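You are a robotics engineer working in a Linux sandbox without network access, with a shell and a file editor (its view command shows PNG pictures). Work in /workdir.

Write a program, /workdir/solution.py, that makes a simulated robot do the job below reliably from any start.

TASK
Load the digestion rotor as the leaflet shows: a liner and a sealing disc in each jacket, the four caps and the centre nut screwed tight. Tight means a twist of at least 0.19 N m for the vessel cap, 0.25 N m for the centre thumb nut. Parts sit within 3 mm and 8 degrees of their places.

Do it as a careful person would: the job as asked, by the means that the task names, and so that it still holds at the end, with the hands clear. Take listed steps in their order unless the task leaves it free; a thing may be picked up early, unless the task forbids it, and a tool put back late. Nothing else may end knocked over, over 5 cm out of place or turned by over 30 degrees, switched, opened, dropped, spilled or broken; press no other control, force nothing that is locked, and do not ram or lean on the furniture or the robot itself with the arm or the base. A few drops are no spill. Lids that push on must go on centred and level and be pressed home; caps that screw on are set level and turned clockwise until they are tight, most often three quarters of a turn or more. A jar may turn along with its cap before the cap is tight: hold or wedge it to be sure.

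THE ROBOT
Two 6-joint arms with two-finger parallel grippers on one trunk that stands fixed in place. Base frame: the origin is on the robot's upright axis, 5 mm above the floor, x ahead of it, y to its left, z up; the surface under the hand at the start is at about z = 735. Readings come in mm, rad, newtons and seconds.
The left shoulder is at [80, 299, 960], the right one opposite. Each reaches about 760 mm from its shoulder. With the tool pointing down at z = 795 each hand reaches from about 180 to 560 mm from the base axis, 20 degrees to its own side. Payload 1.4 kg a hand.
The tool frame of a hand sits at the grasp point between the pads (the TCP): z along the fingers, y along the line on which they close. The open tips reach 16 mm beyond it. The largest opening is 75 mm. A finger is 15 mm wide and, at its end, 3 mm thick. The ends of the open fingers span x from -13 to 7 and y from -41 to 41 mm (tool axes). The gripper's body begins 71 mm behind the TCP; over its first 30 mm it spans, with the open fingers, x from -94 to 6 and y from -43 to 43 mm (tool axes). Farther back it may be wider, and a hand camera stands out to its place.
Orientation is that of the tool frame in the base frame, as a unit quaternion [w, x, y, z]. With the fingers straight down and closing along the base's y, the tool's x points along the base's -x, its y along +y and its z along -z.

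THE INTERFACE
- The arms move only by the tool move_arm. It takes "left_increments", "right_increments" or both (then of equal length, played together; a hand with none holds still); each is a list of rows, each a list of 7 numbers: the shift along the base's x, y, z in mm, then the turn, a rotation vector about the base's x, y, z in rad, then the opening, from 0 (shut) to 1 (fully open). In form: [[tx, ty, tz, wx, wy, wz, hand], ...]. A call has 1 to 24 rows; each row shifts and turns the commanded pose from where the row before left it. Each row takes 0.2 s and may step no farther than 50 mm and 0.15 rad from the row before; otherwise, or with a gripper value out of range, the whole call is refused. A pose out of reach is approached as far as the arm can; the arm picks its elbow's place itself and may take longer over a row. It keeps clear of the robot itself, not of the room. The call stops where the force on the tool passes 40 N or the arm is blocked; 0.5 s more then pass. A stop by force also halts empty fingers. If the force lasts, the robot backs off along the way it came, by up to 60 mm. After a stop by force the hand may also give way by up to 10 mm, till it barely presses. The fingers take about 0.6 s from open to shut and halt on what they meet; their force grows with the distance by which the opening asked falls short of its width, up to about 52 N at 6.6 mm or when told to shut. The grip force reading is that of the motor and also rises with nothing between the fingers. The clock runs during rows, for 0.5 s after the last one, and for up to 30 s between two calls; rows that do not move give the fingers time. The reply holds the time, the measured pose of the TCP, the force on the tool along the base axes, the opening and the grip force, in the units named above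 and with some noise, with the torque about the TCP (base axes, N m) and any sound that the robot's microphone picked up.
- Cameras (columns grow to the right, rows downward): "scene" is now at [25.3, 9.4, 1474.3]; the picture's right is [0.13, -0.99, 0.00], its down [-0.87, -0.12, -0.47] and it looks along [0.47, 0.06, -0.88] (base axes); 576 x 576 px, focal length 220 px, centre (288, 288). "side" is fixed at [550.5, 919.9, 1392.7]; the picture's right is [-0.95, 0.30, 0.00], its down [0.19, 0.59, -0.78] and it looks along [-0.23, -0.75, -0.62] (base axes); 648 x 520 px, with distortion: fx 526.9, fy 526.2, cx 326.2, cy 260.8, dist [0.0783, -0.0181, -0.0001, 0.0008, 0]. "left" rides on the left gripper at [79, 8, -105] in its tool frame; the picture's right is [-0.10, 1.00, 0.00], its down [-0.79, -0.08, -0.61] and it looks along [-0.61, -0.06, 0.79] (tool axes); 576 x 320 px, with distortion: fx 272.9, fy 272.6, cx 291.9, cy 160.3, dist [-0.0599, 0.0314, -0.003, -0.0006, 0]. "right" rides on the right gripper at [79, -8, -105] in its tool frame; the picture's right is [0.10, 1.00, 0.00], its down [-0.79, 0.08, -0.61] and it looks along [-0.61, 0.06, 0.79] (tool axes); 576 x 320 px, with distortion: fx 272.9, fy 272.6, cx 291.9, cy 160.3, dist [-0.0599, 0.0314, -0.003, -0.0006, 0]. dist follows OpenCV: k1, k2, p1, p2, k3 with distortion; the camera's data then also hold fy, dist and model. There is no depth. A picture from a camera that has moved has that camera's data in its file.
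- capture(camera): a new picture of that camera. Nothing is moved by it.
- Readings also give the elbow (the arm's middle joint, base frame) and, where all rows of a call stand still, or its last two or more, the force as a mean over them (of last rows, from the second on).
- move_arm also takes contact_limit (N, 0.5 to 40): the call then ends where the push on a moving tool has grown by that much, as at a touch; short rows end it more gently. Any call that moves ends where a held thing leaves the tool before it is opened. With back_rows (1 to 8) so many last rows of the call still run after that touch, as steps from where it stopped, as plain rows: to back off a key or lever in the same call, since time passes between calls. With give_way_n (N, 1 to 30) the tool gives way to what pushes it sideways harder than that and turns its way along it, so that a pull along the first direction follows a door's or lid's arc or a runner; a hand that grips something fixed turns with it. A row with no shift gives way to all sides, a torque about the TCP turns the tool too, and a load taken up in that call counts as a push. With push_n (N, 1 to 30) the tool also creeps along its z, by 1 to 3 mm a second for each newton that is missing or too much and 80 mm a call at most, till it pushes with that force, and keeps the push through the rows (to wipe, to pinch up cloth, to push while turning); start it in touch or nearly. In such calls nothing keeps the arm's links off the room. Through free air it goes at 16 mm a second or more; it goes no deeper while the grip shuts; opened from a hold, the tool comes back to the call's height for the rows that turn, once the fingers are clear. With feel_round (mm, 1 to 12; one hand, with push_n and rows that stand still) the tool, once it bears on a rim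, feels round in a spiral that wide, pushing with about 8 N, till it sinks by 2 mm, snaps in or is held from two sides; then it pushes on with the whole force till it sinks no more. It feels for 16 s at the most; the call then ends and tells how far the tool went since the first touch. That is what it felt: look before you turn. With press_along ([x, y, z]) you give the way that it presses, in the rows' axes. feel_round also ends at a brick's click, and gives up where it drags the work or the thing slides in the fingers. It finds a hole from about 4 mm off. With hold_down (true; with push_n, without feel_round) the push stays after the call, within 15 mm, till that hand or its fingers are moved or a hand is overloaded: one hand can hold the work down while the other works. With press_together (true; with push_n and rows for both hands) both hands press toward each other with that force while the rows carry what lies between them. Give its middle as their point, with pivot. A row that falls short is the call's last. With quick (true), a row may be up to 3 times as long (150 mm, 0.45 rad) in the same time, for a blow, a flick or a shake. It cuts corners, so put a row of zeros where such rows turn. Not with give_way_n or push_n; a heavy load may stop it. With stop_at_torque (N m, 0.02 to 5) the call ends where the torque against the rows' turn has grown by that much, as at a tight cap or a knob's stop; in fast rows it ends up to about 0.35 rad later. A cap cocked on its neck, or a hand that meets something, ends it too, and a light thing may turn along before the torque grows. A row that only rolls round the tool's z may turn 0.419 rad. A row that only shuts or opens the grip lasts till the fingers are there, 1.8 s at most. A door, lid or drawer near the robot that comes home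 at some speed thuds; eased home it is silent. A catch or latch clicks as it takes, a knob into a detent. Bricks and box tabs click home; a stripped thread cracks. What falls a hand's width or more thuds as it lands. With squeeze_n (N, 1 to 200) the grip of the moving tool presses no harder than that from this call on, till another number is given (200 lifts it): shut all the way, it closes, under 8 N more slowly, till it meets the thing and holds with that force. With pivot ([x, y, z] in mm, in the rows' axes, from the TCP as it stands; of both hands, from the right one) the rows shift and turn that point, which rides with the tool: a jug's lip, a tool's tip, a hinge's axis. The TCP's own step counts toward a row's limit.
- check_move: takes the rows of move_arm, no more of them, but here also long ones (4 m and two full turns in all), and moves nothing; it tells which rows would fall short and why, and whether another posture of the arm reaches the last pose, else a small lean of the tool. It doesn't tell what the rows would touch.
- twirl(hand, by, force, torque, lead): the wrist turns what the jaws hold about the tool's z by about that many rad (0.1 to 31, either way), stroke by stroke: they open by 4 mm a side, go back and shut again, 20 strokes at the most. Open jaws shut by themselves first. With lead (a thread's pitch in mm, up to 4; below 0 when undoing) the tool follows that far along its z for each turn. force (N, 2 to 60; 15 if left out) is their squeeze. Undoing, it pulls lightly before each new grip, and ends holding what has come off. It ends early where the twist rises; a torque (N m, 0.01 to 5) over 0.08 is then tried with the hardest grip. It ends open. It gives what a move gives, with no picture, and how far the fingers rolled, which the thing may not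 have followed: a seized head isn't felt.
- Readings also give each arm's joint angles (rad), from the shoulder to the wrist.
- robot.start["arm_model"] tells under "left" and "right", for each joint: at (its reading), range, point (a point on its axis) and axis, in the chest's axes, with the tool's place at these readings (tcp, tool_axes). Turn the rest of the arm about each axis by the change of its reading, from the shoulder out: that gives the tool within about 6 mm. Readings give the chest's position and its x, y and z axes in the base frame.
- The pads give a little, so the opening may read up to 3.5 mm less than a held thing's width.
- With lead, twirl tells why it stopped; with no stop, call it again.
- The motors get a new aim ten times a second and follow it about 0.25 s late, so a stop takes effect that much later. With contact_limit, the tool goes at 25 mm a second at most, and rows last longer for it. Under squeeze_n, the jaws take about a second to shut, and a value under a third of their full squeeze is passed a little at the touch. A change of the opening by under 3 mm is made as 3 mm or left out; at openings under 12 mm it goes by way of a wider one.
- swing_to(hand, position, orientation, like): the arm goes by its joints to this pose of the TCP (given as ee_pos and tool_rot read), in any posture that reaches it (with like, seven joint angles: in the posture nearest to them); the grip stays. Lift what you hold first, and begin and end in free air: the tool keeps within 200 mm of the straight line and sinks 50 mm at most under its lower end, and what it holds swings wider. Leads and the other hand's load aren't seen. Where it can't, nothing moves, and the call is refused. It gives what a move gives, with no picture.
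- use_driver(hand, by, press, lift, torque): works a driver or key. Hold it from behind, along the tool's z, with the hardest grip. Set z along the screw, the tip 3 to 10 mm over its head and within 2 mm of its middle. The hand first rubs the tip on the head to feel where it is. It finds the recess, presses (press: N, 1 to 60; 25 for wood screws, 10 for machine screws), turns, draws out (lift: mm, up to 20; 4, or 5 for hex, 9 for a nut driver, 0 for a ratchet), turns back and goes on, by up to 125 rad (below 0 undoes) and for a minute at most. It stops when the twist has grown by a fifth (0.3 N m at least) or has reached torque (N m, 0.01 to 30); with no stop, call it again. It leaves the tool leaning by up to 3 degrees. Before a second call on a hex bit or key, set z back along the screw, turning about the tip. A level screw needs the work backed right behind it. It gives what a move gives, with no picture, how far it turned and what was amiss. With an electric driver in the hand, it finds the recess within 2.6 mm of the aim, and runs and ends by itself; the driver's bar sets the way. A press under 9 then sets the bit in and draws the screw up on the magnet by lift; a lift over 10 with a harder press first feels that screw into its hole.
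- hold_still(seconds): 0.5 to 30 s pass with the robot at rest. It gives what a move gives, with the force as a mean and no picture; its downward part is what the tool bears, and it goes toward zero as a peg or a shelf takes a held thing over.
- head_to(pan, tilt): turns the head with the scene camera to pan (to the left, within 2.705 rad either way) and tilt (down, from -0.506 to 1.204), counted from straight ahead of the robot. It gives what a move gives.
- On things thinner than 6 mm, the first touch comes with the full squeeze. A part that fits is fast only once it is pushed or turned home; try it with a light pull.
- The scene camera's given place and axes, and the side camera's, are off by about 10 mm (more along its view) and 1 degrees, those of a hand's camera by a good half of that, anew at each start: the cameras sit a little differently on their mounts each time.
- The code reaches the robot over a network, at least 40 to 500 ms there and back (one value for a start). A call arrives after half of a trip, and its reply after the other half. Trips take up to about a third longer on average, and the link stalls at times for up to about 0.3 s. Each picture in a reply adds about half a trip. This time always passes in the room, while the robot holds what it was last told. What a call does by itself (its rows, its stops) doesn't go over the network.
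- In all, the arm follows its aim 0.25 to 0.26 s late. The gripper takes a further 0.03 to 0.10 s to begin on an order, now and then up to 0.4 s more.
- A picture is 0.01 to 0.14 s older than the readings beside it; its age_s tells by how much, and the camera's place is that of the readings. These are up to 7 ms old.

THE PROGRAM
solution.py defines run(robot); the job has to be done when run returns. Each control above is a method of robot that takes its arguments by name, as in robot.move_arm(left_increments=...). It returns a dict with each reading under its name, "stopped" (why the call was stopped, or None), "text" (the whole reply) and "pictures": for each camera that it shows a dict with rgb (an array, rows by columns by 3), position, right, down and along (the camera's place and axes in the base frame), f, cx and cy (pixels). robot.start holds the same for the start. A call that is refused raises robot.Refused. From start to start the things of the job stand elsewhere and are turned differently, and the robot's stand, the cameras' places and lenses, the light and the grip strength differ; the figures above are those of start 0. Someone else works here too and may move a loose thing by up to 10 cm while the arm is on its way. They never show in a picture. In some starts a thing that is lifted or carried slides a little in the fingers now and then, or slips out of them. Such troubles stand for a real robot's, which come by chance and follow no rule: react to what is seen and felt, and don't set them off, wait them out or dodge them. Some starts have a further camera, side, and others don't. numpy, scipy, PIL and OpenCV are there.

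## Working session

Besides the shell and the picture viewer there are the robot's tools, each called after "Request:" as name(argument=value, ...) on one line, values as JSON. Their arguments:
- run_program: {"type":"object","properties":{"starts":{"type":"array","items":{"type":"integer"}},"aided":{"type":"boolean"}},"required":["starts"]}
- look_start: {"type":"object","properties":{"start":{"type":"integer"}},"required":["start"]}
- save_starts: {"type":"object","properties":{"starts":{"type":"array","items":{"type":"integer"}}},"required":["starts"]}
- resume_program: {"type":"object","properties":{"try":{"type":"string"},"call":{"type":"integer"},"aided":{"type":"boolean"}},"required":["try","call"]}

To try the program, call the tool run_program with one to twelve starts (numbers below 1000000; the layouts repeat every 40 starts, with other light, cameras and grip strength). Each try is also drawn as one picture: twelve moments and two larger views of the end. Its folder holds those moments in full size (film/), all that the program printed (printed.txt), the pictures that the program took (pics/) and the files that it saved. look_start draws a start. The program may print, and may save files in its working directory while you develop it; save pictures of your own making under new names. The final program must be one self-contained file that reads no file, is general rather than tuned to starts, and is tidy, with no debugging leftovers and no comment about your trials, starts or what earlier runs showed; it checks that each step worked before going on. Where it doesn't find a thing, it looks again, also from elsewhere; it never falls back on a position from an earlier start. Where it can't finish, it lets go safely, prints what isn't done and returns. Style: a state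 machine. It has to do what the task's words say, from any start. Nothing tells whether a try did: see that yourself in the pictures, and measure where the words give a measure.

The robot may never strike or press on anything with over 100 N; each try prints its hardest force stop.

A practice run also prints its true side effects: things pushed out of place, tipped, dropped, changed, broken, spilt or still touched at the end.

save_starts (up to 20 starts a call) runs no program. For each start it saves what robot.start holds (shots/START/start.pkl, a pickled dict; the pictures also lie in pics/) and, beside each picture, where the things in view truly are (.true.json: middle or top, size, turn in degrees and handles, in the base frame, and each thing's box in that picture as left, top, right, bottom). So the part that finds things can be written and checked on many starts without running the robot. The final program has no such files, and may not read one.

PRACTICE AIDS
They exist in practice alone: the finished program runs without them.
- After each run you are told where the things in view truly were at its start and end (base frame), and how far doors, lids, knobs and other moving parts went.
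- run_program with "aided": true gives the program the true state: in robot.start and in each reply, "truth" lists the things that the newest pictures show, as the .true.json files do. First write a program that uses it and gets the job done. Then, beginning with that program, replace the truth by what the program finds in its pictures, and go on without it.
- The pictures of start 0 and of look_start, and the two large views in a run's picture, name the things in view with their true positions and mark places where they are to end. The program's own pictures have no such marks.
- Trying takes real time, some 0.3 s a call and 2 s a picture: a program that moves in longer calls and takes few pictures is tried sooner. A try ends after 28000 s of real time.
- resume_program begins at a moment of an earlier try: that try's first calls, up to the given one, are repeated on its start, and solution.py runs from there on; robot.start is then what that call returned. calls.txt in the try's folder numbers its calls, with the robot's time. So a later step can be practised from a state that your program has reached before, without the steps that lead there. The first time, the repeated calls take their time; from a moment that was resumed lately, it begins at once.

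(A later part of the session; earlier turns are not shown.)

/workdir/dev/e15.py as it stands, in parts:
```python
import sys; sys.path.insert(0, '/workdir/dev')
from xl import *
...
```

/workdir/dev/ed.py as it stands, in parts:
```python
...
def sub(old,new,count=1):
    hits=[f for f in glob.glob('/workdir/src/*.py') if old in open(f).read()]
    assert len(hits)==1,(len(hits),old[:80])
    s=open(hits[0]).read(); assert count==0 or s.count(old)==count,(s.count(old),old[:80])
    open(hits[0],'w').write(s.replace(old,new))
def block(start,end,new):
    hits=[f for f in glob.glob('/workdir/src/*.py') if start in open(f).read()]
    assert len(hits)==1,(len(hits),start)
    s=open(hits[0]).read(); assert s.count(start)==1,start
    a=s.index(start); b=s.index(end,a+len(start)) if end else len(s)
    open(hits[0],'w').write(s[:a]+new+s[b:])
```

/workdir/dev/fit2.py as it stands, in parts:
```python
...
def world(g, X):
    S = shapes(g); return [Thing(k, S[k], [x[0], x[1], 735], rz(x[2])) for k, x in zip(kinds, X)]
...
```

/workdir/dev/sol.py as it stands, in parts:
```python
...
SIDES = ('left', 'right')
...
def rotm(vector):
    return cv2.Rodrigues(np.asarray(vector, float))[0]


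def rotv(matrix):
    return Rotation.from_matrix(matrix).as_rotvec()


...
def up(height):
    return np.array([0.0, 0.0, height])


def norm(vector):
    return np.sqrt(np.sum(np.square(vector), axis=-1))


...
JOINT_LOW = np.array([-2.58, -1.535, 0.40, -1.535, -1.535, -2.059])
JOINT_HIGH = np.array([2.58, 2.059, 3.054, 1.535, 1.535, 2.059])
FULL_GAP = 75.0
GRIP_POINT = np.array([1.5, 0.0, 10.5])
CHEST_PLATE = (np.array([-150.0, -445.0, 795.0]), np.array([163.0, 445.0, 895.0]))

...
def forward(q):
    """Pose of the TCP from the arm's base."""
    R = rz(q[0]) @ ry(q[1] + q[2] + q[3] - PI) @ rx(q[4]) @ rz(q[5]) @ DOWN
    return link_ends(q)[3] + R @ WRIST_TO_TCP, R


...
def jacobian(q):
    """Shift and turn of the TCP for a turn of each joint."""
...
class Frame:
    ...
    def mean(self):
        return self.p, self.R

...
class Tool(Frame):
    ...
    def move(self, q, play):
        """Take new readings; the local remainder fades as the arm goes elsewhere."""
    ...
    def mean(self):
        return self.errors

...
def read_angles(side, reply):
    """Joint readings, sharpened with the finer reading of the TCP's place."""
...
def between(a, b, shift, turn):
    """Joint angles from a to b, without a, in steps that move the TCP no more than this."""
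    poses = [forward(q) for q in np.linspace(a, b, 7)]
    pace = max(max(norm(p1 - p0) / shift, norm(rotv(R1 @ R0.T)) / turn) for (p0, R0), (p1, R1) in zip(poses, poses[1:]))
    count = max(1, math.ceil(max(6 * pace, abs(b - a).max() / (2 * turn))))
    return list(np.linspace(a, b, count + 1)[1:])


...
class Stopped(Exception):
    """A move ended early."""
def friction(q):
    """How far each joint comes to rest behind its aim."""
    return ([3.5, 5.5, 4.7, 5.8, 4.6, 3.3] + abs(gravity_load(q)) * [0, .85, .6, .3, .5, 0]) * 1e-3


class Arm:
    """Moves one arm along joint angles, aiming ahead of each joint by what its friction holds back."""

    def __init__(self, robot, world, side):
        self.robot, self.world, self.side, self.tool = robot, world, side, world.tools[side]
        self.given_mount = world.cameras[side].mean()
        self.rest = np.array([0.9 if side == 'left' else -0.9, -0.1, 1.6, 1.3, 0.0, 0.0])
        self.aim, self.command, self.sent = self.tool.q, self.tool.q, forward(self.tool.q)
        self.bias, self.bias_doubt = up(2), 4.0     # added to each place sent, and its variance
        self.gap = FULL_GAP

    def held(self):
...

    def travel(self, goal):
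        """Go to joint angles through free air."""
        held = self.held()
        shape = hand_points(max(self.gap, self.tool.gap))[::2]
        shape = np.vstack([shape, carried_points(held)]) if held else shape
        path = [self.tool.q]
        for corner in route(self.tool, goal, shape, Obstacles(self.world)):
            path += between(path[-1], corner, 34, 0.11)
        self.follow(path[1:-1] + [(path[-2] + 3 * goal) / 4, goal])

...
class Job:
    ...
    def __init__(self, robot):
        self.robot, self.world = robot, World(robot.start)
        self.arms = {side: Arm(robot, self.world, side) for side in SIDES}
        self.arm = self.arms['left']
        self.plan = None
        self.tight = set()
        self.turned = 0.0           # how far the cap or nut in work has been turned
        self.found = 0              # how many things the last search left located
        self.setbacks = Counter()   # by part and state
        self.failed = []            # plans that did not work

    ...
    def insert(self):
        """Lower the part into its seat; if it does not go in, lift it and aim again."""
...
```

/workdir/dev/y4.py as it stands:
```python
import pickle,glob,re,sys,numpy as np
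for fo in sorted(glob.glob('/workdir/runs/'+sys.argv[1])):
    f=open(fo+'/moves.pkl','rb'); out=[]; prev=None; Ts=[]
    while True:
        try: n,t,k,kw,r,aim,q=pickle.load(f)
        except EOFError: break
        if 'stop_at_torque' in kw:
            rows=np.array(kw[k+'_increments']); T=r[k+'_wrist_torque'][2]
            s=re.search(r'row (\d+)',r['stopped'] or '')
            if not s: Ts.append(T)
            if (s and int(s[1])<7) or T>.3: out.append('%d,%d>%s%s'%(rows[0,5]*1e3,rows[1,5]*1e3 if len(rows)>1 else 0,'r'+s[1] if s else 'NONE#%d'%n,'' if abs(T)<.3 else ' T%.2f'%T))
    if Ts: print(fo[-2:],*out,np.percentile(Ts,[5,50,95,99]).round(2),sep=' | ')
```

```bash
cd /workdir && cat dev/hook.py; cat dev/sm.py; cat dev/ed.py; cat dev/p1.py; cat dev/lg.sh; cat dev/rp.py; ls runs | tail; ls dev
```

```text
# ================= development hooks (not part of the final program)
import sys, os, time, pickle, traceback, types
np.set_printoptions(precision=1, suppress=True, linewidth=220)
_G = types.SimpleNamespace(**globals())
class Spy:
    def __init__(s, r, n=0): s.r, s.start, s.Refused, s.n, s.t, s.truth, s.job = r, r.start, r.Refused, n, 0, None, None
    def __getattr__(s, name):
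        def call(**kw):
            s.n += 1; d = getattr(s.r, name)(**kw); s.t = d.get('time_s', s.t)
            if name == 'capture': s.truth = d.get('truth')
            else:
                k = 'left' if 'left_increments' in kw else 'right'; rows = kw.get(k + '_increments', [])
                a = s.job.arms[k]; q = read_angles(k, d)
                with open('moves.pkl', 'ab') as f: pickle.dump((s.n, s.t, k, kw, {x: d[x] for x in d if x.startswith(k) or x == 'stopped'}, a.aim, q), f)
                print('     #%d %s %s n%d t%.0f' % (s.n, name[:4], k[0], len(rows), s.t), 'p', np.array(d[k + '_ee_pos']), 'e', forward(q)[0] - forward(a.aim)[0], np.rint((q - a.aim) * 1e3).astype(int), 'F', np.rint(d[k + '_force']).astype(int), 'Tz', d[k + '_wrist_torque'][2], 'gap', d[k + '_finger_gap'], *['%s=%s' % i for i in kw.items() if 'incr' not in i[0]])
                for ln in d['text'].split('\n'):
                    if not ln.startswith(('time_s', 'left_', 'right_', 'chest', 'head', 'left joints', 'right joints')): print('   |', ln[:260])
            return d
        return call
def _short(t): return t.kind.name.split()[-1][0]
_fails = []
def _hook(spy):
    conf, fm = World.confirm, World.find_missing
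    def confirm(W, v, t):
        r = conf(W, v, t)
        if r is False: _fails.append(t)
        return r
    def find_missing(W, v):
        before = W.located(); t0 = time.process_time(); fm(W, v)
        print('      found', *['%s%s s%.2f lean%.0f' % (t.kind.name, t.p.round(), t.support, np.degrees(lean(t.R))) for t in W.located() if t not in before], 'missing', [k.name for k in W.missing()], 'cpu%.1f' % (time.process_time() - t0))
        cv2.imwrite('v%04d.jpg' % spy.n, overlay(_G, W, v, 1.5)[..., ::-1])
    World.confirm, World.find_missing = confirm, find_missing
    fs, ff, fh = World.find_seated, World.find_flats, World.find_held
    def find_seated(W, v, t, base, foot, R):
        r = fs(W, v, t, base, foot, R); print('      SEATED', t.kind.name.split()[-1], r, *(t.p - foot).round(1), 'lean %.1f' % np.degrees(lean(t.R)), 'sup %.2f' % t.support)
        cv2.imwrite('v%04d.jpg' % spy.n, overlay(_G, W, v, 1.5)[..., ::-1]); return r
    def find_flats(W, v, t):
        ff(W, v, t); c = [u for u in spy.truth or [] if u['name'] == 'pressure jacket' and norm(u['centre'] - t.centre()) < 30]
        print('      FLATS', t.flats_known, '%.2f' % v.mm_per_pixel(t.centre()), *['%.1f' % wrap(u['yaw'] - np.degrees(bearing(t.pose()[1][:, 0])), 60) for u in c])
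    def find_held(W, v, t):
        r = fh(W, v, t); print('      FINDHELD', r, t.support); return r
    World.find_seated, World.find_flats, World.find_held = find_seated, find_flats, find_held
    tn, fe = Job.turn, World.find_ends
    def turn(j, target):
        r = tn(j, target); print('turned %.2f of %.2f' % (j.turned, target), r); return r
    def find_ends(W, v, t):
        r = fe(W, v, t)
        if r: print('      FLIPPED')
        return r
    Job.turn, World.find_ends = turn, find_ends
    obs = World.observe
    def observe(W, name, picture, *a, **k):
        t0 = time.process_time()
        if SNAP: _save(spy, 'o%04d' % spy.n, (name, picture, a, k, spy.truth))
        before = W.located(); _fails.clear(); v = obs(W, name, picture, *a, **k)
        print('   #%d look %s cpu%.1f' % (spy.n, name, time.process_time() - t0), 'bench %.1f' % W.bench.p[2], 'rotor', W.rotor.p[:2], '%.3f' % bearing(W.rotor.R[:, 0]),
              *['%s%d' % (_short(t), 100 * t.support) for t in W.located() if t.seen_in is v], *['!%s%s' % (_short(t), t.p[:2].round()) for t in _fails], *['GONE %s' % _short(t) for t in before if not t.parent])
        for t in W.parts:
            if isinstance(t.parent, Tool): print('      held', t.p + t.R[:, 2] * t.kind.grip - GRIP_POINT, 'lean %.1f' % np.degrees(lean(t.pose()[1])), 'sup %.2f' % t.support)
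        part = spy.job.plan and spy.job.plan.part
        if spy.truth and part and part.parent:
            c = [t for t in spy.truth if NAMES.get(t['name']) == part.kind.name and norm(t['centre'] - part.centre()) < 30]
            if c: print('      truth', c[0]['centre'], c[0]['centre'] - part.centre(), 'yaw', c[0]['yaw'], '%.1f' % wrap(c[0]['yaw'] - np.degrees(bearing(part.pose()[1][:, 0])), 60), 'tilt', c[0]['tilt'])
            seat = spy.job.plan.seat
            if c and seat and isinstance(part.parent, Tool):
                ref = [u['centre'] - b.centre() for b in spy.job.seated(JACKET) for u in spy.truth if u['name'] == 'pressure jacket' and norm(u['centre'] - b.centre()) < 25 and seat.base in (b, W.rotor)]
                if ref: print('      REL', part.kind.name.split()[-1], *((c[0]['centre'] - part.centre() - np.mean(ref, 0)) @ rz(spy.job.plan.yaw)).round(1), '%.1f' % spy.job.plan.tilt)
        cv2.imwrite('v%04d.jpg' % spy.n, overlay(_G, W, v, 1.5)[..., ::-1])
        return v
    World.observe = observe
def _save(spy, name, extra):
    class P(pickle.Pickler):
        def persistent_id(s, o):
            if o is spy: return 'robot'
            if isinstance(o, View): return 'view'
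            if isinstance(o, Clutter):
                if not hasattr(o, 'saved'): o.saved = True; np.save('clutter.npy', o.field.astype(np.int16))
                return 'clutter'
            if isinstance(o, Kind): return 'kind:' + o.name
            if isinstance(o, type) and globals().get(o.__name__) is o and o.__module__ == __name__: return 'class:' + o.__name__
    with open('snaps.pkl', 'ab') as f:
        import io; b = io.BytesIO(); j = spy.job
        pass
        P(b).dump((j, extra)); pickle.dump((name, b.getvalue()), f)
def _load(folder, name, spy):
    import io
    class U(pickle.Unpickler):
        def persistent_load(s, k):
            if k == 'robot': return spy
            if k == 'view': return 'old view'
            if k == 'clutter':
                c = Clutter.__new__(Clutter); c.field = np.load(folder + '/clutter.npy').astype(float); return c
            if k.startswith('kind:'): return next(x for x in LEAFLET_ORDER + (ROTOR,) if x.name == k[5:])
            return globals()[k[6:]]
    with open(folder + '/snaps.pkl', 'rb') as f:
        while True:
            n, b = pickle.load(f)
            if n == name: break
    j, extra = U(io.BytesIO(b)).load()
    if j.world.clutter: j.world.clutter.bench = j.world.bench
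    return j, extra
class _Quit(BaseException): pass
def run(robot):
    out = sys.stdout; sys.stdout = open('out.txt', 'w', buffering=1); T0 = time.time()
    spy = Spy(robot); _hook(spy); first = None
    if RESUME:
        spy.n = RESUME[1]; job, first = _load('/workdir/runs/' + RESUME[0], 's%04d' % RESUME[1], spy)
        fresh = Job.__new__(Job)
    else: job = Job(spy)
    spy.job = job; depth = [0]; counts = {}
    def wrap_state(name):
        f = getattr(Job, name)
        def g(self):
            p = self.plan; counts[name] = counts.get(name, 0) + 1
            print('== #%d t%.0f w%.0f' % (spy.n, spy.t, time.time() - T0), name, *(() if not p or name == 'choose' else (p.part.kind.name, self.world.parts.index(p.part), p.part.pose()[0], p.side, 'cost %.1f tilt %.2f yaw %.2f' % (p.cost, p.tilt, wrap(p.yaw)), p.spot if p.spot is not None else '')))
            _save(spy, 's%04d' % spy.n, name)
            if eval(UNTIL): raise _Quit
            return f(self)
        g.__name__ = name; setattr(Job, name, g)
    names = list(Job.__dict__); 
    for name in names[names.index('survey'):]:
        if callable(Job.__dict__[name]) and Job.__dict__[name].__code__.co_argcount == 1 : wrap_state(name)
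    if first: Job.survey = getattr(Job, RESUME[2] if len(RESUME) > 2 else first)
    try: job.run()
    except _Quit: print('quit')
    except Exception: traceback.print_exc(file=sys.stdout); print(traceback.format_exc()[-400:], file=out)
    print('t%.0f w%.0f n%d' % (spy.t, time.time() - T0, spy.n), [len(job.seated(k)) for k in LEAFLET_ORDER], len(job.tight), *['%s%d' % (k[:6], v) for k, v in counts.items()], file=out)
    print('bias', [a.bias for a in job.arms.values()], 'errors', *[t.errors * 1e3 for t in job.world.tools.values()], sep='\n')
    sys.stdout = out
import sys,re,glob
for f in sorted(glob.glob('/workdir/runs/%s/out.txt'%sys.argv[1])):
    out=[]; last=None
    for l in open(f):
        w=l.split()
        if l.startswith('=='):
            s=w[4]; k=w[6] if len(w)>6 and w[5] in('sealing','centre') else w[5] if len(w)>5 else ''
            if s=='approach': out.append(' %s%s:'%(k[0].upper(),w[1][1:]))
            else: out.append({'grasp':'g','carry':'c','align':'a','insert':'i','release':'r','screw':'S','choose':'','check':'','survey':'','report':'','inspect':'','set_down':'[down]','search':' SEARCH'+w[1][1:],'recover':'[REC%s]'%w[1][1:]}.get(s,' '+s))
        elif l.startswith('turned'): last=w
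        elif l.startswith(('A move','Not done','Traceback')): out.append(' <%s>'%l.strip()[:90].replace('A move did not go through: ',''))
        elif w[:1]==['FLIPPED']: out.append('(FLIP)')
        elif w[:1]==['FINDHELD']: out.append('(H%s)'%w[1][0])
        elif w[:1]==['SEATED']:
            if last: out.append('(%s)'%last[1]); last=None
            if w[2]!='True' or abs(float(w[5]))>1.7 or float(w[7])>4: out.append('(%s z%s l%s)'%(w[2][0],w[5],w[7]))
    s=''.join(out)
    if len(sys.argv)<3: s=re.sub(r' ([A-Z])\d+:gcair(?= )',r' \1',s)
    s=re.sub(r'stopped in row (\d+) \(\w+ hand\): the held thing left the tool[^>]*',r'DROP\1',s)
    print(f.split('/')[-2],s)
import glob
def sub(old,new,count=1):
    hits=[f for f in glob.glob('/workdir/src/*.py') if old in open(f).read()]
    assert len(hits)==1,(len(hits),old[:80])
    s=open(hits[0]).read(); assert count==0 or s.count(old)==count,(s.count(old),old[:80])
    open(hits[0],'w').write(s.replace(old,new))
def block(start,end,new):
    hits=[f for f in glob.glob('/workdir/src/*.py') if start in open(f).read()]
    assert len(hits)==1,(len(hits),start)
    s=open(hits[0]).read(); assert s.count(start)==1,start
    a=s.index(start); b=s.index(end,a+len(start)) if end else len(s)
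    open(hits[0],'w').write(s[:a]+new+s[b:])
import os; os.environ['OMP_NUM_THREADS']='1'; os.environ['OPENBLAS_NUM_THREADS']='1'
from sol import *
from dbg import NAMES
import pickle,sys,types,time
LAY=pickle.load(open('lay.pkl','rb')); K={k.name:k for k in LEAFLET_ORDER}
def build(k,dx=0):
    L=LAY[k]; d=pickle.load(open(f'../shots/{k}/start.pkl','rb'))
    j=Job(types.SimpleNamespace(start=d)); W=j.world; W.bench.p=up(L['z']); sh=np.array([dx,0,0])
    W.rotor.put(W.bench,L['rotor']+sh,rz(L['yaw']),np.zeros(6))
    for t in L['T']:
        if t['name'] in NAMES and NAMES[t['name']] in K:
            p=W.spare(K[NAMES[t['name']]]); p.put(W.bench,np.array(t['centre'])*[1,1,0]+sh,rz(math.radians(t['yaw'] or 0)),np.zeros(6)); p.flats_known=p.kind is JACKET
    for n,p,s in L['found']:
        if K[n] in W.missing() and s>.75 and all(apart(p,o.p)>30 for o in W.located()): W.spare(K[n]).put(W.bench,p+sh,EYE,np.zeros(6))
    W.clutter=Clutter.__new__(Clutter); W.clutter.bench=W.bench; W.clutter.field=np.full(Clutter.SHAPE,60.)
    return j
if __name__=='__main__':
  for k in eval(sys.argv[2]):
    j=build(k,float(sys.argv[1])); W=j.world; out=[]; t0=time.time()
    for kind in LEAFLET_ORDER:
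        for _ in range(9):
            parts=W.loose(kind)
            if not parts: break
            pl=j.make_plan(parts,j.open_seats(kind)); c=kind.name.split()[-1][0]
            if pl.cost>7 or not pl.seat: out.append('%s%s%.0f(%d,%d t%.1f)'%(c,'' if pl.seat else '>',pl.cost,*pl.part.p[:2],pl.tilt))
            j.arm=j.arms[pl.side]
            if pl.seat or pl.cost==math.inf: s=pl.seat or j.open_seats(kind)[0]; pl.part.put(s.base,s.foot-up(7.5*(kind is CAP)),EYE,np.zeros(6))
            else: pl.part.put(W.bench,pl.spot*[1,1,0],EYE,np.zeros(6))
    print(k,'%d,%d'%tuple(W.rotor.p[:2]),*out,flush=True)
#!/bin/bash
# lg.sh run from to [grep -v pattern]
awk -v a=$2 -v b=$3 '{ if (match($0,/#[0-9]+/)) n=substr($0,RSTART+1,RLENGTH-1)+0; if (n>=a && n<=b) print }' /workdir/runs/$1/out.txt | grep -Ev "${4:-^$}" | tr -s ' ' | sed -e 's/\[ /[/g; s/ cpu[0-9.]*//; s/ bench [0-9.]*//' | cut -c1-${W:-190}
import os; os.environ['OMP_NUM_THREADS']='1'; os.environ['OPENBLAS_NUM_THREADS']='1'
import hooked as S, pickle, io, sys, glob
from hooked import *
from PIL import Image
def snaps(run, kind='o', only=None):
    folder=glob.glob('/workdir/runs/'+run)[0]
    class U(pickle.Unpickler):
        def persistent_load(s,k):
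            if k=='robot': return None
            if k=='view': return 'old view'
            if k=='clutter':
                c=Clutter.__new__(Clutter); c.field=np.load(folder+'/clutter.npy',mmap_mode='r'); return c
            if k.startswith('kind:'): return next(x for x in LEAFLET_ORDER+(ROTOR,) if x.name==k[5:])
            return getattr(S,k[6:])
    with open(folder+'/snaps.pkl','rb') as f:
        while True:
            try: n,b=pickle.load(f)
            except EOFError: return
            if n[0] in kind and (only is None or int(n[1:]) in only):
                j,e=U(io.BytesIO(b)).load()
                if j.world.clutter: j.world.clutter.bench=j.world.bench
                yield int(n[1:]),j,e
def save(ims,cols,f='/workdir/v/a.png'):
    h=max(i.shape[0] for i in ims); w=max(i.shape[1] for i in ims)
    ims=[np.pad(i,((0,h-i.shape[0]),(0,w-i.shape[1]),(0,0))) for i in ims]
    while len(ims)%cols: ims.append(0*ims[0])
    Image.fromarray(np.vstack([np.hstack(ims[i:i+cols]) for i in range(0,len(ims),cols)])).save(f)
def crop(W,v,t,sc=5,size=(90,150),gamma=.7):
    im=overlay(S,W,v,sc); c=v.project(t.centre())
    if v.camera.parent is not W.head: c=np.array([v.width,v.height])-1-c
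    im=np.pad(im,((500,500),(500,500),(0,0))); x,y=(c*sc).astype(int)+500
    return (255*(im[y-size[1]*sc//2:y+size[1]*sc//2,x-size[0]*sc//2:x+size[0]*sc//2]/255)**gamma).astype(np.uint8)
022_start41
022_start42
022_start43
022_start44
022_start45
022_start49
022_start54
022_start61
023_start54
024_start1
__pycache__
ba0.pkl
base.py
cal0.pkl
cam.py
coll.py
dbg.py
e1.py
e12.py
e15.py
e2.py
ed.py
fit1.py
fit2.py
fit3.py
fit4.py
g1.py
g2.py
g3.py
h0.py
hook.py
hooked.py
lay.pkl
lg.sh
m1.py
m2.py
m3.py
mkcal.py
p1.py
rp.py
shapes.pkl
sm.py
sol.py
t1.py
t2.py
t3.py
t4.py
t5.py
t6.py
t7.py
t8.py
u1.py
u2.py
u3.py
u4.py
u5.py
u6.py
u7.py
u8.py
u9.py
vis0.py
w1.py
x1.py
xl.py
y1.py
y2.py
y3.py
y4.py
y5.py
y6.py
y7.py
y8.py
y9.py
```

```bash
cd /workdir && python dev/sm.py '022_start4[1235]' | cut -c1-700; grep -h -B1 -A1 "robot's body" runs/022_start61/out.txt | head -8 | cut -c1-300; python dev/y4.py '022_start4[12]' | head -30
```

```text
022_start41  SEARCH13 J J J90:gcaiaiaiaiacaiacaiacai[down] J250:gcair(F z733.6 l0.3) J282:gc <the arm is held back>[REC293]c <the arm is held back>[REC295]c <the arm is held back>[REC297]c <the arm is held back>[REC299]c <the arm is held back>[REC301]c <the arm is held back>[REC303]c <the arm is held back>[REC305]c <the arm is held back>[REC307]c <the arm is held back>[REC309][down] J L L L L D D D495:gca(HT)ir D526:g[down] D C564:gcairS(18.89) C637:gcairS(19.00)(T z-2.3 l2.5) C725:gcairS(19.27) C816:gcairS(18.95) S N928:gcairS(38.22) finish
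022_start42  SEARCH13 J J J SEARCH144 J153:g[down] <a row fell short>[REC164][down] J176:gcaiair SEARCH220 L L L L D D365:gcair(F z765.1 l0.4) D384:gcaiair D C432:gcairS(18.76) C502:gcairS(18.85) C611:gcairS(18.87) C722:gcairS(18.84) S N844:gcairS(37.92) finish
022_start43  SEARCH14 J J J J L L L L D D D D C316:gcair(T z0.8 l5.1)S(18.89) C403:gcairS(18.86) C481:g[down] C500:gcairS(18.80) C597:g[down] C612:gcairS(18.96) S N726:gcairS(38.19) finish
022_start45  SEARCH14 J J J87:gcair(F z742.4 l0.2) J L L L L219: <a row fell short>[REC220] L D D D D C334:gcairS(18.92) C417:gcairS(18.82) C522:gcairS(19.31) C620:g[down] SEARCH639 C643:gcairS(18.90) S720:gcaiaiaiaiaiacaiai[down] S N928:gcaiaiaiaiaiaiai[down] N1101:gcairS(38.07) finish
     #56 move l n13 t99 p [248.9 283.2 898. ] e [ 25.8 -15.2  11. ] [-85  85 -93 -13  12  14] F [ 4 -2  1] Tz -0.01 gap 74.9
   | left hand out of reach, approached as far as the arm can: row 11 (row 11: the arm would meet the robot's body; short by 3.0 mm and 0.0 rad)
A move did not go through: a row fell short
--
     #130 move l n10 t200 p [238.  316.4 911.7] e [15.3 17.  25.1] [ 104   54 -133   86  -10   -4] F [4 2 2] Tz -0.04 gap 74.9
   | left hand out of reach, approached as far as the arm can: row 9 (row 9: the arm would meet the robot's body; short by 24.0 mm and 0.07 rad)
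A move did not go through: a row fell short
--
41 | -42,-39>r3 | -21,-39>r3 | -9,-46>r5 | -34,-39>r3 | [0.05 0.1  0.17 0.2 ]
42 | -40,-39>r4 | -39,-39>NONE#595 T0.33 | -34,-39>r3 | -38,-39>r3 | -40,-38>r3 | -42,-39>r3 | -53,-39>r3 | [0.04 0.13 0.21 0.3 ]
```

```bash
cd /workdir && W=170 dev/lg.sh 022_start42 585 611 "truth|held"; cat dev/y4.py
```

```text
 #585 look right rotor [489.7 -74.2] -1.702 r81 j90 j91
 #586 move r n2 t859 p [526.3 -41.9 876.6] e [1.2 1. 2.6] [2 28 -64 43 -5 -11] F [-5 -2 0] Tz 0.05 gap 47.5
 #587 move r n8 t862 p [527.1 -37.1 875.1] e [0. 0. 3.9] [0 2 -20 19 3 12] F [0 0 1] Tz 0.09 gap 47.5 quick=True stop_at_torque=0.24
 #588 move r n2 t863 p [527.2 -36.5 876.6] e [0.2 0.6 5.5] [0 10 -41 37 5 12] F [-6 -5 -3] Tz 0.06 gap 57.6
 #589 move r n6 t865 p [526.6 -40.3 872.1] e [1.4 2.5 -1.1] [3 24 -40 18 -2 -12] F [-15 -5 -2] Tz -0.13 gap 57.6 quick=True
 #590 look right rotor [489.8 -74. ] -1.703 r78 j90 j87
 #591 move r n1 t866 p [526.4 -41. 872.2] e [1.7 2.1 -0.3] [2 19 -35 14 0 -8] F [-11 -4 -4] Tz -0.12 gap 57.6
 #592 move r n1 t867 p [526. -40.5 872.3] e [1.4 2.7 -0.1] [4 16 -29 11 -2 -5] F [8 3 2] Tz -0.04 gap 57.6
 #593 move r n2 t868 p [524.5 -40.5 874. ] e [-0.2 2.7 1.6] [5 22 -48 32 -2 -8] F [-6 -4 0] Tz 0.05 gap 47.5
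 #594 move r n24 t875 p [527.2 -35.7 870.9] e [0.5 1.6 1.2] [-7 -16 26 -39 49 93] F [-8 -6 0] Tz 0.28 gap 47.5 quick=True stop_at_torque=0.24
 #595 move r n2 t876 p [527.4 -34.9 871.6] e [0.8 2.5 1.9] [1 7 -20 9 8 14] F [5 2 2] Tz 0.33 gap 47.5 quick=True stop_at_torque=0.24
 #596 move r n2 t877 p [528.4 -34.9 874.8] e [1.7 2.4 5.1] [0 8 -34 20 10 16] F [-6 -4 -2] Tz 0.04 gap 57.6
 #597 move r n6 t879 p [525.1 -43.7 872. ] e [0. -1. -0.3] [-1 4 -7 6 -3 -5] F [7 4 2] Tz -0.13 gap 57.6 quick=True
 #598 look right rotor [489.8 -73.9] -1.703 r80 j92 j91
 #599 move r n2 t881 p [525.2 -44.1 873.4] e [0.1 -1.4 1.1] [-2 13 -30 26 -3 -5] F [-8 -2 1] Tz -0.03 gap 47.8
 #600 move r n24 t882 p [523. -43.1 873.1] e [-4. -6.3 2.7] [-120 71 -145 169 720 1521] F [-4 -2 -1] Tz 0.01 gap 47.8 quick=False stop_at_torque=0.24
 | stopped in row 3 (right hand): the torque grew by the amount asked; the commanded pose is now the measured one
 #601 move r n2 t883 p [523.1 -43.4 873.3] e [0.1 -0.4 0.3] [0 -1 0 0 -2 -2] F [-4 -2 -1] Tz 0.06 gap 57.6
 #602 move r n3 t885 p [525.6 -39.9 871.8] e [0.5 -0.9 0. ] [-3 2 -5 5 3 0] F [12 6 0] Tz 0.11 gap 57.6 quick=True
 #603 look right rotor [490.3 -74. ] -1.691 r62 j57 j78 j60
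 #604 move r n1 t886 p [523.8 -40. 871.5] e [-1.2 -2.4 -1.4] [-4 3 -4 12 5 1] F [2 0 -1] Tz 0.04 gap 57.6
 #605 move r n1 t887 p [525.3 -39.6 873. ] e [0.2 -2. 0.2] [-4 2 -6 10 3 1] F [5 1 -1] Tz 0.03 gap 57.6
 #606 move r n2 t888 p [525.1 -39.3 874.8] e [-0. -1.7 1.9] [-4 7 -24 29 3 -2] F [-4 -2 1] Tz 0.02 gap 47.8
 #607 move r n20 t890 p [524.4 -38.2 874.3] e [-2.7 -2.6 3.4] [-57 -67 116 -132 351 716] F [0 0 0] Tz 0.06 gap 47.8 quick=False stop_at_torque=0.24
 | stopped in row 3 (right hand): the torque grew by the amount asked; the commanded pose is now the measured one
 #608 move r n2 t891 p [525.9 -36.8 879.4] e [1.5 1.5 5.1] [1 0 -19 12 -1 -2] F [-3 -2 0] Tz 0.06 gap 57.8
 #609 move r n4 t892 p [527.2 -36.2 909.7] e [1.4 1. -0.3] [0 9 -15 5 0 -3] F [-1 -1 -4] Tz 0.09 gap 57.8
turned 18.85 of 38.85 True
 #610 look right rotor [490.3 -74. ] -1.691 !r[490. -74.] !j[-39. 39.]
 SEATED cap True 0.0 -0.0 -1.3 lean 2.2 sup 0.99
== #610 t892 w1206 choose
 #611 look scene rotor [489.5 -74.3] -1.698 r87 j87 j82 j91 c100
== #611 t892 w1208 approach cap 7 [312.4 -109.4 745.9] right cost 0.1 tilt 0.40 yaw 0.79 
import pickle,glob,re,sys,numpy as np
for fo in sorted(glob.glob('/workdir/runs/'+sys.argv[1])):
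    f=open(fo+'/moves.pkl','rb'); out=[]; prev=None; Ts=[]
    while True:
        try: n,t,k,kw,r,aim,q=pickle.load(f)
        except EOFError: break
        if 'stop_at_torque' in kw:
            rows=np.array(kw[k+'_increments']); T=r[k+'_wrist_torque'][2]
            s=re.search(r'row (\d+)',r['stopped'] or '')
            if not s: Ts.append(T)
            if (s and int(s[1])<7) or T>.3: out.append('%d,%d>%s%s'%(rows[0,5]*1e3,rows[1,5]*1e3 if len(rows)>1 else 0,'r'+s[1] if s else 'NONE#%d'%n,'' if abs(T)<.3 else ' T%.2f'%T))
    if Ts: print(fo[-2:],*out,np.percentile(Ts,[5,50,95,99]).round(2),sep=' | ')
```

```bash
cd /workdir && W=170 dev/lg.sh 022_start45 928 975 "held"
```

```text
 #928 look scene rotor [447.1 39.3] 1.715 r74 j58 j78 n99
 truth [440.0, 35.0, 882.0] [-7.1 -4.3 -0.2] yaw -109.0 23.7 tilt 0
== #928 t1326 w2009 approach centre nut 17 [348.9 -364.9 745.1] right cost 1.0 tilt 0.40 yaw -0.26 
 #929 move l n23 t1334 p [235.2 513.1 1059. ] e [5.5 -0.6 0.3] [-21 11 -10 -1 9 10] F [3 2 2] Tz 0.08 gap 46.7
 #930 move r n13 t1337 p [341.1 -371.1 814.8] e [1.6 -4.9 4.6] [-3 -8 -14 17 -26 -18] F [2 -3 2] Tz -0.01 gap 57.4
 #931 look right rotor [447.1 39.3] 1.715 n91
== #931 t1337 w2016 grasp centre nut 17 [349.9 -363.7 745.1] right cost 1.0 tilt 0.40 yaw -0.26 
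 #932 move r n6 t1339 p [341.6 -368. 772.3] e [1.5 -3.7 4.4] [1 -9 -15 26 -26 -14] F [0 -1 3] Tz 0.01 gap 57.4
 #933 look right rotor [447.1 39.3] 1.715 n82
 #934 move r n1 t1340 p [341.5 -369.4 770.8] e [1.5 -4.5 2.9] [-2 -4 -12 16 -25 -12] F [0 0 3] Tz -0.03 gap 57.4
 #935 move r n1 t1341 p [340.6 -369.7 769.9] e [0.6 -4.8 2.1] [-3 -4 -7 9 -25 -12] F [0 1 3] Tz 0.02 gap 57.4
 #936 move r n1 t1342 p [339.4 -368. 769.4] e [-0.7 -3.7 1.3] [0 -5 0 3 -26 -12] F [1 -1 3] Tz 0.06 gap 57.4
 #937 move r n1 t1343 p [339.3 -368.4 769.4] e [-0.7 -4. 1.4] [0 -5 -1 5 -28 -12] F [-3 0 0] Tz 0.06 gap 57.4
 #938 move r n2 t1344 p [338.8 -372.7 769.5] e [-1.3 -8.4 1.5] [-3 -4 -1 3 -51 -22] F [0 0 0] Tz 0.07 gap 36.5
 #939 move r n6 t1346 p [341.2 -376.6 810.3] e [1.9 -3.8 0.7] [0 3 -4 -7 -23 -9] F [0 0 -3] Tz 0.06 gap 36.5
== #939 t1346 w2025 carry centre nut 17 [349.4 -376.1 786.2] right cost 1.0 tilt 0.40 yaw -0.26 
 #940 move r n16 t1350 p [443.2 28.9 954.9] e [1.7 -5.7 -0.8] [0 -35 67 -44 -38 -18] F [-10 -10 -6] Tz -0.01 gap 36.5
== #940 t1350 w2030 align centre nut 17 [450. 32.7 928.8] right cost 1.0 tilt 0.40 yaw 0.79 
 #941 look right rotor [447. 39.2] 1.714 r90 s97 n94
 #942 move r n4 t1352 p [440.8 26.7 936.9] e [1.1 -7.5 -1.4] [0 -23 47 -23 -42 -14] F [4 3 0] Tz 0.01 gap 36.5
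 #943 move r n1 t1353 p [440.8 27. 935.6] e [0.8 -6.8 -2.6] [0 -22 49 -27 -37 -14] F [3 2 1] Tz -0.03 gap 36.5
 #944 move r n1 t1354 p [440.8 26.9 935.5] e [0.9 -7.1 -2.8] [-1 -21 48 -25 -37 -14] F [0 1 0] Tz -0.04 gap 36.5
 #945 move r n1 t1355 p [440.8 26.9 935.5] e [0.8 -6.8 -2.8] [0 -22 49 -26 -37 -14] F [0 0 -1] Tz -0.03 gap 36.5
 #946 look right rotor [447. 38.9] 1.713 r97 s100 n92
 #947 move r n1 t1356 p [440.8 26.9 935.5] e [0.5 -6.3 -3.2] [2 -20 47 -25 -39 -14] F [-1 -2 -1] Tz -0.05 gap 36.5
 #948 move r n1 t1357 p [440.8 26.9 935.5] e [0.5 -6.3 -3.2] [2 -20 47 -25 -39 -14] F [-2 -2 -2] Tz -0.01 gap 36.5
 #949 move r n1 t1358 p [440.8 26.9 935.5] e [0.5 -6.3 -3.2] [2 -20 47 -25 -39 -14] F [-2 -2 -2] Tz -0.04 gap 36.5
 #950 move r n1 t1358 p [440.9 27. 935.7] e [0.6 -6.2 -3. ] [2 -19 45 -25 -39 -14] F [-4 -2 -2] Tz -0.03 gap 36.5
 #951 look right rotor [447. 38.9] 1.713 r97 s100 n92
 #952 move r n1 t1360 p [441.5 25.8 937.8] e [0.9 -6.7 -1. ] [0 -18 36 -15 -38 -14] F [-2 -2 -2] Tz -0.07 gap 36.5
 #953 move r n1 t1360 p [441.5 26.6 938.9] e [0.8 -6. 0.1] [1 -17 30 -12 -38 -14] F [-4 -4 -3] Tz -0.01 gap 36.5
 #954 move r n1 t1361 p [441.6 26.6 938.9] e [1.1 -6.2 0.1] [1 -18 31 -13 -38 -14] F [-4 -4 -2] Tz -0.03 gap 36.5
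 #955 move r n1 t1362 p [442.1 27.3 940.8] e [1.9 -5.8 2. ] [0 -16 21 -8 -38 -14] F [-9 -8 -4] Tz 0.03 gap 36.5
 #956 look right rotor [447.6 38.2] 1.713 r93 s100 n91
 #957 move r n1 t1363 p [444. 25.3 941.3] e [2.7 -6.2 2.7] [-2 -17 21 -9 -37 -15] F [-1 0 -2] Tz -0.08 gap 36.5
 #958 move r n1 t1364 p [441.3 25.4 938.3] e [1. -7.2 -0.4] [-1 -18 32 -11 -39 -16] F [-2 0 0] Tz -0.07 gap 36.5
 #959 move r n1 t1365 p [441.4 25.2 938.3] e [1. -7.4 -0.4] [-1 -18 32 -10 -39 -16] F [1 0 1] Tz -0.02 gap 36.5
 #960 move r n1 t1366 p [441.4 25.1 938.3] e [0.6 -7.1 -0.4] [0 -18 32 -10 -39 -16] F [0 0 0] Tz -0.06 gap 36.5
== #960 t1366 w2055 insert centre nut 17 [448.6 30.4 911.8] right cost 1.0 tilt 0.40 yaw 0.79 
 #961 move r n6 t1368 p [442.1 25.2 934. ] e [1.4 -7. 9.3] [-1 -34 24 -4 -39 -15] F [4 4 2] Tz -0.05 gap 36.5
 #962 move r n3 t1369 p [440.9 19. 934. ] e [-1.3 -6.2 -8.5] [-1 -9 47 -22 -22 -5] F [-6 -6 -4] Tz 0.06 gap 36.5
== #962 t1369 w2060 align centre nut 17 [448.7 23.8 907.6] right cost 1.0 tilt 0.40 yaw 0.79 
 #963 look right rotor [447.3 38.3] 1.712 r97 s96 n94
 #964 move r n2 t1371 p [443.6 26.4 944.6] e [2.8 -5.9 5.7] [-1 -28 29 -17 -40 -15] F [-5 -4 -1] Tz -0.08 gap 36.1
 #965 move r n1 t1371 p [443.6 26.4 944.7] e [2.8 -6. 5.8] [0 -28 29 -17 -42 -15] F [-4 -4 -2] Tz -0.09 gap 36.1
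 #966 move r n1 t1372 p [443.7 26.2 944.7] e [2.9 -6.1 5.8] [0 -28 29 -17 -42 -15] F [-4 -3 0] Tz -0.09 gap 36.1
 #967 move r n1 t1373 p [443.7 26.2 944.7] e [3.1 -6.3 5.8] [-1 -28 29 -17 -42 -15] F [-2 -2 0] Tz -0.06 gap 36.1
 #968 look right rotor [447. 38.6] 1.712 r92 s99 n96
 #969 move r n1 t1374 p [442.7 25.3 940.2] e [2. -8. 1.3] [-2 -31 51 -27 -40 -13] F [-1 0 0] Tz -0.05 gap 36.1
 #970 move r n1 t1375 p [441.7 26.4 939.7] e [1.5 -7.3 0.9] [-1 -30 51 -26 -41 -14] F [-5 -5 -2] Tz -0.01 gap 36.1
 #971 move r n1 t1376 p [442.5 25.5 940.1] e [2.3 -8.2 1.2] [-3 -31 50 -26 -39 -13] F [-5 -3 0] Tz -0.06 gap 36.1
 #972 move r n1 t1377 p [441.5 26.6 940. ] e [1.3 -7.1 1.2] [0 -31 51 -26 -40 -14] F [-4 -5 -3] Tz -0.01 gap 36.1
 #973 look right rotor [446.8 38.9] 1.712 r94 s98 n95
 #974 move r n1 t1378 p [442.2 27.1 940.2] e [2. -7.4 1.1] [-2 -33 56 -32 -37 -12] F [-6 -5 -3] Tz -0.08 gap 36.1
 #975 move r n1 t1379 p [441.9 27.4 940. ] e [1.7 -7. 0.9] [-1 -34 58 -34 -38 -12] F [-9 -8 -3] Tz -0.07 gap 36.1
```

```bash
cd /workdir && cat > /tmp/e1.py <<'EOF'
import sys; sys.path.insert(0,'/workdir/dev')
from ed import *
sub("np.array([163.0, 445.0, 895.0]))","np.array([163.0, 445.0, 860.0]))")
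block("    def __init__(self, robot, world, side):\n        self.robot, self.world, self.side, self.tool","    def travel(self, goal):",'''    BIAS_DOUBT = np.diag(np.square([2, 2, 2, .012, .012, .012]))

    def __init__(self, robot, world, side, arms):
        self.robot, self.world, self.side, self.arms, self.tool = robot, world, side, arms, world.tools[side]
        self.given_mount = world.cameras[side].mean()
        self.rest = np.array([0.9 if side == 'left' else -0.9, -0.1, 1.6, 1.3, 0.0, 0.0])
        self.gap = FULL_GAP
        self.restart(robot.start)

    def restart(self, reply):
        """At the start and after any stop, the robot aims both arms at about where they are."""
        self.aim = self.command = read_angles(self.side, reply)
        self.sent = forward(self.command)
        self.bias, self.bias_doubt = np.r_[up(2), 0, 0, 0], self.BIAS_DOUBT    # a shift and turn added to each pose sent

    def held(self):
        return next((part for part in self.world.parts if part.parent is self.tool), None)

    def empty(self):
        return self.tool.gap < 15

    def read(self, q):
        self.tool.move(q, np.tanh((self.command - q) / 0.002))

    def send(self, commands, gap=None, **options):
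        """Aim the motors at joint angles, a row each or more where a step is long; then move the fingers."""
        pace, commands = 3 if options.get('quick') else 1, list(np.clip(commands, JOINT_LOW, JOINT_HIGH))
        steps = [(q, self.gap) for a, b in zip([self.command] + commands, commands)
                 for q in between(a, b, 40 * pace, 0.125 * pace)]
        steps += [] if gap is None else [(commands[-1], gap)]
        for first in range(0, len(steps), 24):
            rows = []
            for self.command, self.gap in steps[first:first + 24]:
                (p0, R0), (p, R) = self.sent, forward(self.command)
                self.sent = p, R = p + self.bias[:3], R @ rotm(self.bias[3:])
                rows.append([round(float(value), 6) for value in (*(p - p0), *rotv(R @ R0.T), self.gap / FULL_GAP)])
            reply = self.robot.move_arm(**{self.side + '_increments': rows}, **options)
            stopped = reply['stopped'] or 'out of reach' in reply['text'] and 'a row fell short'
            for arm in self.arms.values() if stopped else []:
                arm.restart(reply)
            self.tool.gap = reply[self.side + '_finger_gap']
            self.read(read_angles(self.side, reply))
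            twisted = reply[self.side + '_wrist_torque'][2] > options.get('stop_at_torque', math.inf) + 0.08
            if stopped or twisted or self.gap == 0 and self.empty():
                self.aim = self.tool.q
                raise Stopped(stopped or ('the twist is high' if twisted else 'there is nothing between the fingers'))

    def follow(self, path, free=True, **options):
        """Go through the joint angles. In free air, learn from where the tool comes to rest."""
        path = np.array(path)
        self.aim = path[-1]
        path = np.where(abs(path - self.tool.q).max(0) < 0.002, self.tool.q, path)
        commands, heading, last = [], np.zeros(6), self.tool.q
        for q in path:
            moved = abs(q - last) > 0.0015
            heading, last = np.where(moved, np.sign(q - last), heading), np.where(moved, q, last)
            commands.append(q + friction(q) * heading)
        speed = abs(np.diff([self.tool.q, *path], axis=0)[-2:]).max()
        self.send(commands, **options)
        if free:
            self.learn_bias(math.hypot(0.0025, 0.06 * speed))

    def learn_bias(self, scatter):
        """Each joint comes to rest within about the scatter; what is left over is the bias."""
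        (p, R), (at, axes), joints = forward(self.aim), forward(self.tool.q), jacobian(self.tool.q)
        if norm(p - at) > 25:
            raise Stopped('the arm is held back')
        joints[3:] = axes.T @ joints[3:]
        gain = self.bias_doubt @ np.linalg.inv(self.bias_doubt + scatter ** 2 * joints @ joints.T + 0.1 * self.BIAS_DOUBT)
        limit = np.array([4, 4, 4, .012, .012, .012])
        self.bias = np.clip(self.bias + np.clip(gain @ np.r_[p - at, rotv(axes.T @ R)], -limit, limit), -3 * limit, 3 * limit)
        self.bias_doubt = self.bias_doubt - gain @ self.bias_doubt + 0.02 * self.BIAS_DOUBT

''')
sub("self.arms = {side: Arm(robot, self.world, side) for side in SIDES}","self.arms = {}\n        self.arms.update({side: Arm(robot, self.world, side, self.arms) for side in SIDES})")
sub('''    """Moves one arm along joint angles, aiming ahead of each joint by what its friction holds back."""

''','''    """Moves one arm along joint angles, aiming ahead of each joint by what its friction holds back."""
''')
EOF
python /tmp/e1.py; grep -h "^   |" runs/022*/out.txt | sed -e 's/[0-9.]\+/N/g' | cut -c1-200 | sort | uniq -c | sort -rn | head -20
```

```text
     28    | stopped in row N (right hand): the torque grew by the amount asked; the commanded pose is now the measured one
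     22    | stopped in row N (left hand): the torque grew by the amount asked; the commanded pose is now the measured one
     12    | left hand out of reach, approached as far as the arm can: row N (row N: the arm would meet the robot's body; short by N mm and N rad)
      1    | stopped in row N (right hand): the held thing left the tool; the commanded pose is now the measured one
      1    | stopped in row N (left hand): the held thing left the tool; the commanded pose is now the measured one
      1    | left hand out of reach, approached as far as the arm can: row N (row N: the arm is stretched; short by N mm and N rad)
      1    | left hand out of reach, approached as far as the arm can: row N (row N: the arm can't take that pose from this posture; short by N mm and N rad)
      1    | left hand out of reach, approached as far as the arm can: row N (row N: joint N at its end (N is at the shoulder); short by N mm and N rad)
      1    | heard: thud
```

```bash
cd /workdir && W=150 dev/lg.sh 022_start45 720 760 "held|move" ; for s in 41 42 43; do grep -A32 "align shield" runs/022_start$s/out.txt | grep -E "look|REL|SEATED|==" | head -9 | tr -s ' ' | cut -c1-130; done
```

```text
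 #720 look scene rotor [447. 38.4] 1.713 r78 s97 j88 j81 n98
 truth [395.0, 69.0, 850.0] [-7.6 -2.5 -0.7] yaw 169.0 -29.1 tilt 0
== #720 t1108 w1687 approach shield 0 [496.7 -178.3 745.1] right cost 1.1 tilt 0.40 yaw 0.26 
 #723 look right rotor [446.7 38.5] 1.713 r93 s99 j83
 truth [488.0, -180.0, 758.0] [-7.4 -2.6 0.9] yaw 28.0 22.2 tilt 0
== #723 t1118 w1694 grasp shield 0 [495.4 -177.4 745.1] right cost 1.1 tilt 0.40 yaw 0.26 
 #725 look right rotor [446.6 38.4] 1.712 r87 s87
 truth [488.0, -180.0, 758.0] [-7.2 -2.5 0.8] yaw 28.0 22.2 tilt 0
== #731 t1128 w1703 carry shield 0 [494.9 -193.5 781.3] right cost 1.1 tilt 0.40 yaw 0.26 
== #732 t1131 w1709 align shield 0 [445.3 30.7 927.1] right cost 1.1 tilt 0.40 yaw 0.13 
 #733 look right rotor [446.6 38.4] 1.712 s81
 truth [438.0, 30.0, 940.0] [-7.7 -1.4 0.4] yaw 21.0 21.7 tilt 2
 REL shield -0.8 1.1 -0.5 0.4
 #738 look right rotor [446.6 38.4] 1.712 s82
 truth [438.0, 30.0, 921.0] [-7.6 -1.2 0.7] yaw 21.0 21.6 tilt 2
 REL shield -0.6 1.3 -0.2 0.4
 #743 look right rotor [446.6 38.4] 1.712 s83
 truth [438.0, 30.0, 922.0] [-7.9 -0.7 0.7] yaw 21.0 21.6 tilt 2
 REL shield -0.8 1.9 -0.2 0.4
 #748 look right rotor [446.6 38.4] 1.712 s82
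 truth [438.0, 30.0, 922.0] [-8.6 -0.4 1.2] yaw 21.0 21.7 tilt 2
 REL shield -1.5 2.3 0.3 0.4
== #752 t1147 w1735 insert shield 0 [447. 29.8 909.7] right cost 1.1 tilt 0.40 yaw 0.13 
== #754 t1150 w1742 align shield 0 [448.5 25.4 914.5] right cost 1.1 tilt 0.40 yaw 0.13 
 #755 look right rotor [446.6 38.4] 1.712 s85
 truth [440.0, 26.0, 927.0] [-8.4 -0.3 0.7] yaw 21.0 22.6 tilt 3
 REL shield -1.3 2.4 -0.2 0.4
 #760 look right rotor [446.6 38.4] 1.712 s81
 truth [439.0, 28.0, 923.0] [-8.4 -0.6 0.3] yaw 21.0 22.1 tilt 2
 REL shield -1.4 2.0 -0.6 0.4
== #909 t1495 w2157 align shield 0 [454. -75.5 906.9] right cost 1.3 tilt 0.60 yaw 0.39 
 #910 look right cpu0.1 bench 730.4 rotor [457. -71.5] -1.669 s97
 REL shield 0.4 0.3 -0.4 0.6
 #915 look right cpu0.1 bench 730.4 rotor [457. -71.5] -1.669 s96
 REL shield 0.2 1.1 -1.3 0.6
 #919 look right cpu0.1 bench 730.4 rotor [457. -71.5] -1.669 s96
 REL shield -0.4 0.1 -0.3 0.6
 #922 look right cpu0.1 bench 730.4 rotor [457. -71.5] -1.669 s96
 REL shield 0.4 0.1 -0.5 0.6
== #827 t1244 w1830 align shield 0 [487.2 -75.4 922.8] right cost 1.1 tilt 0.40 yaw -0.13 
 #828 look right cpu0.1 bench 745.6 rotor [488.4 -73.9] -1.700 s82
 REL shield -0.1 1.3 -0.5 0.4
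 #833 look right cpu0.1 bench 745.6 rotor [488.4 -73.9] -1.700 s83
 REL shield -0.2 0.4 -0.8 0.4
 #836 look right cpu0.1 bench 745.6 rotor [488.4 -73.9] -1.700 s83
 REL shield 0.4 0.4 -0.1 0.4
 #838 look right cpu0.1 bench 745.6 rotor [488.4 -73.9] -1.700 s83
 REL shield -0.1 0.2 0.1 0.4
== #705 t1237 w1855 align shield 0 [478.2 133.6 906.5] left cost 0.1 tilt 0.50 yaw 0.00 
 #706 look left cpu0.1 bench 729.6 rotor [482.5 135.1] 1.657 s90
 REL shield -2.1 -1.9 -0.1 0.5
 #711 look left cpu0.1 bench 729.6 rotor [482.5 135.1] 1.657 s90
 REL shield -2.2 -1.7 -1.1 0.5
 #716 look left cpu0.1 bench 729.6 rotor [482.5 135.1] 1.657 s90
 REL shield -2.3 -1.8 -0.3 0.5
 #719 look left cpu0.1 bench 729.6 rotor [482.5 135.1] 1.657 s90
 REL shield -2.7 -1.8 -0.8 0.5
```

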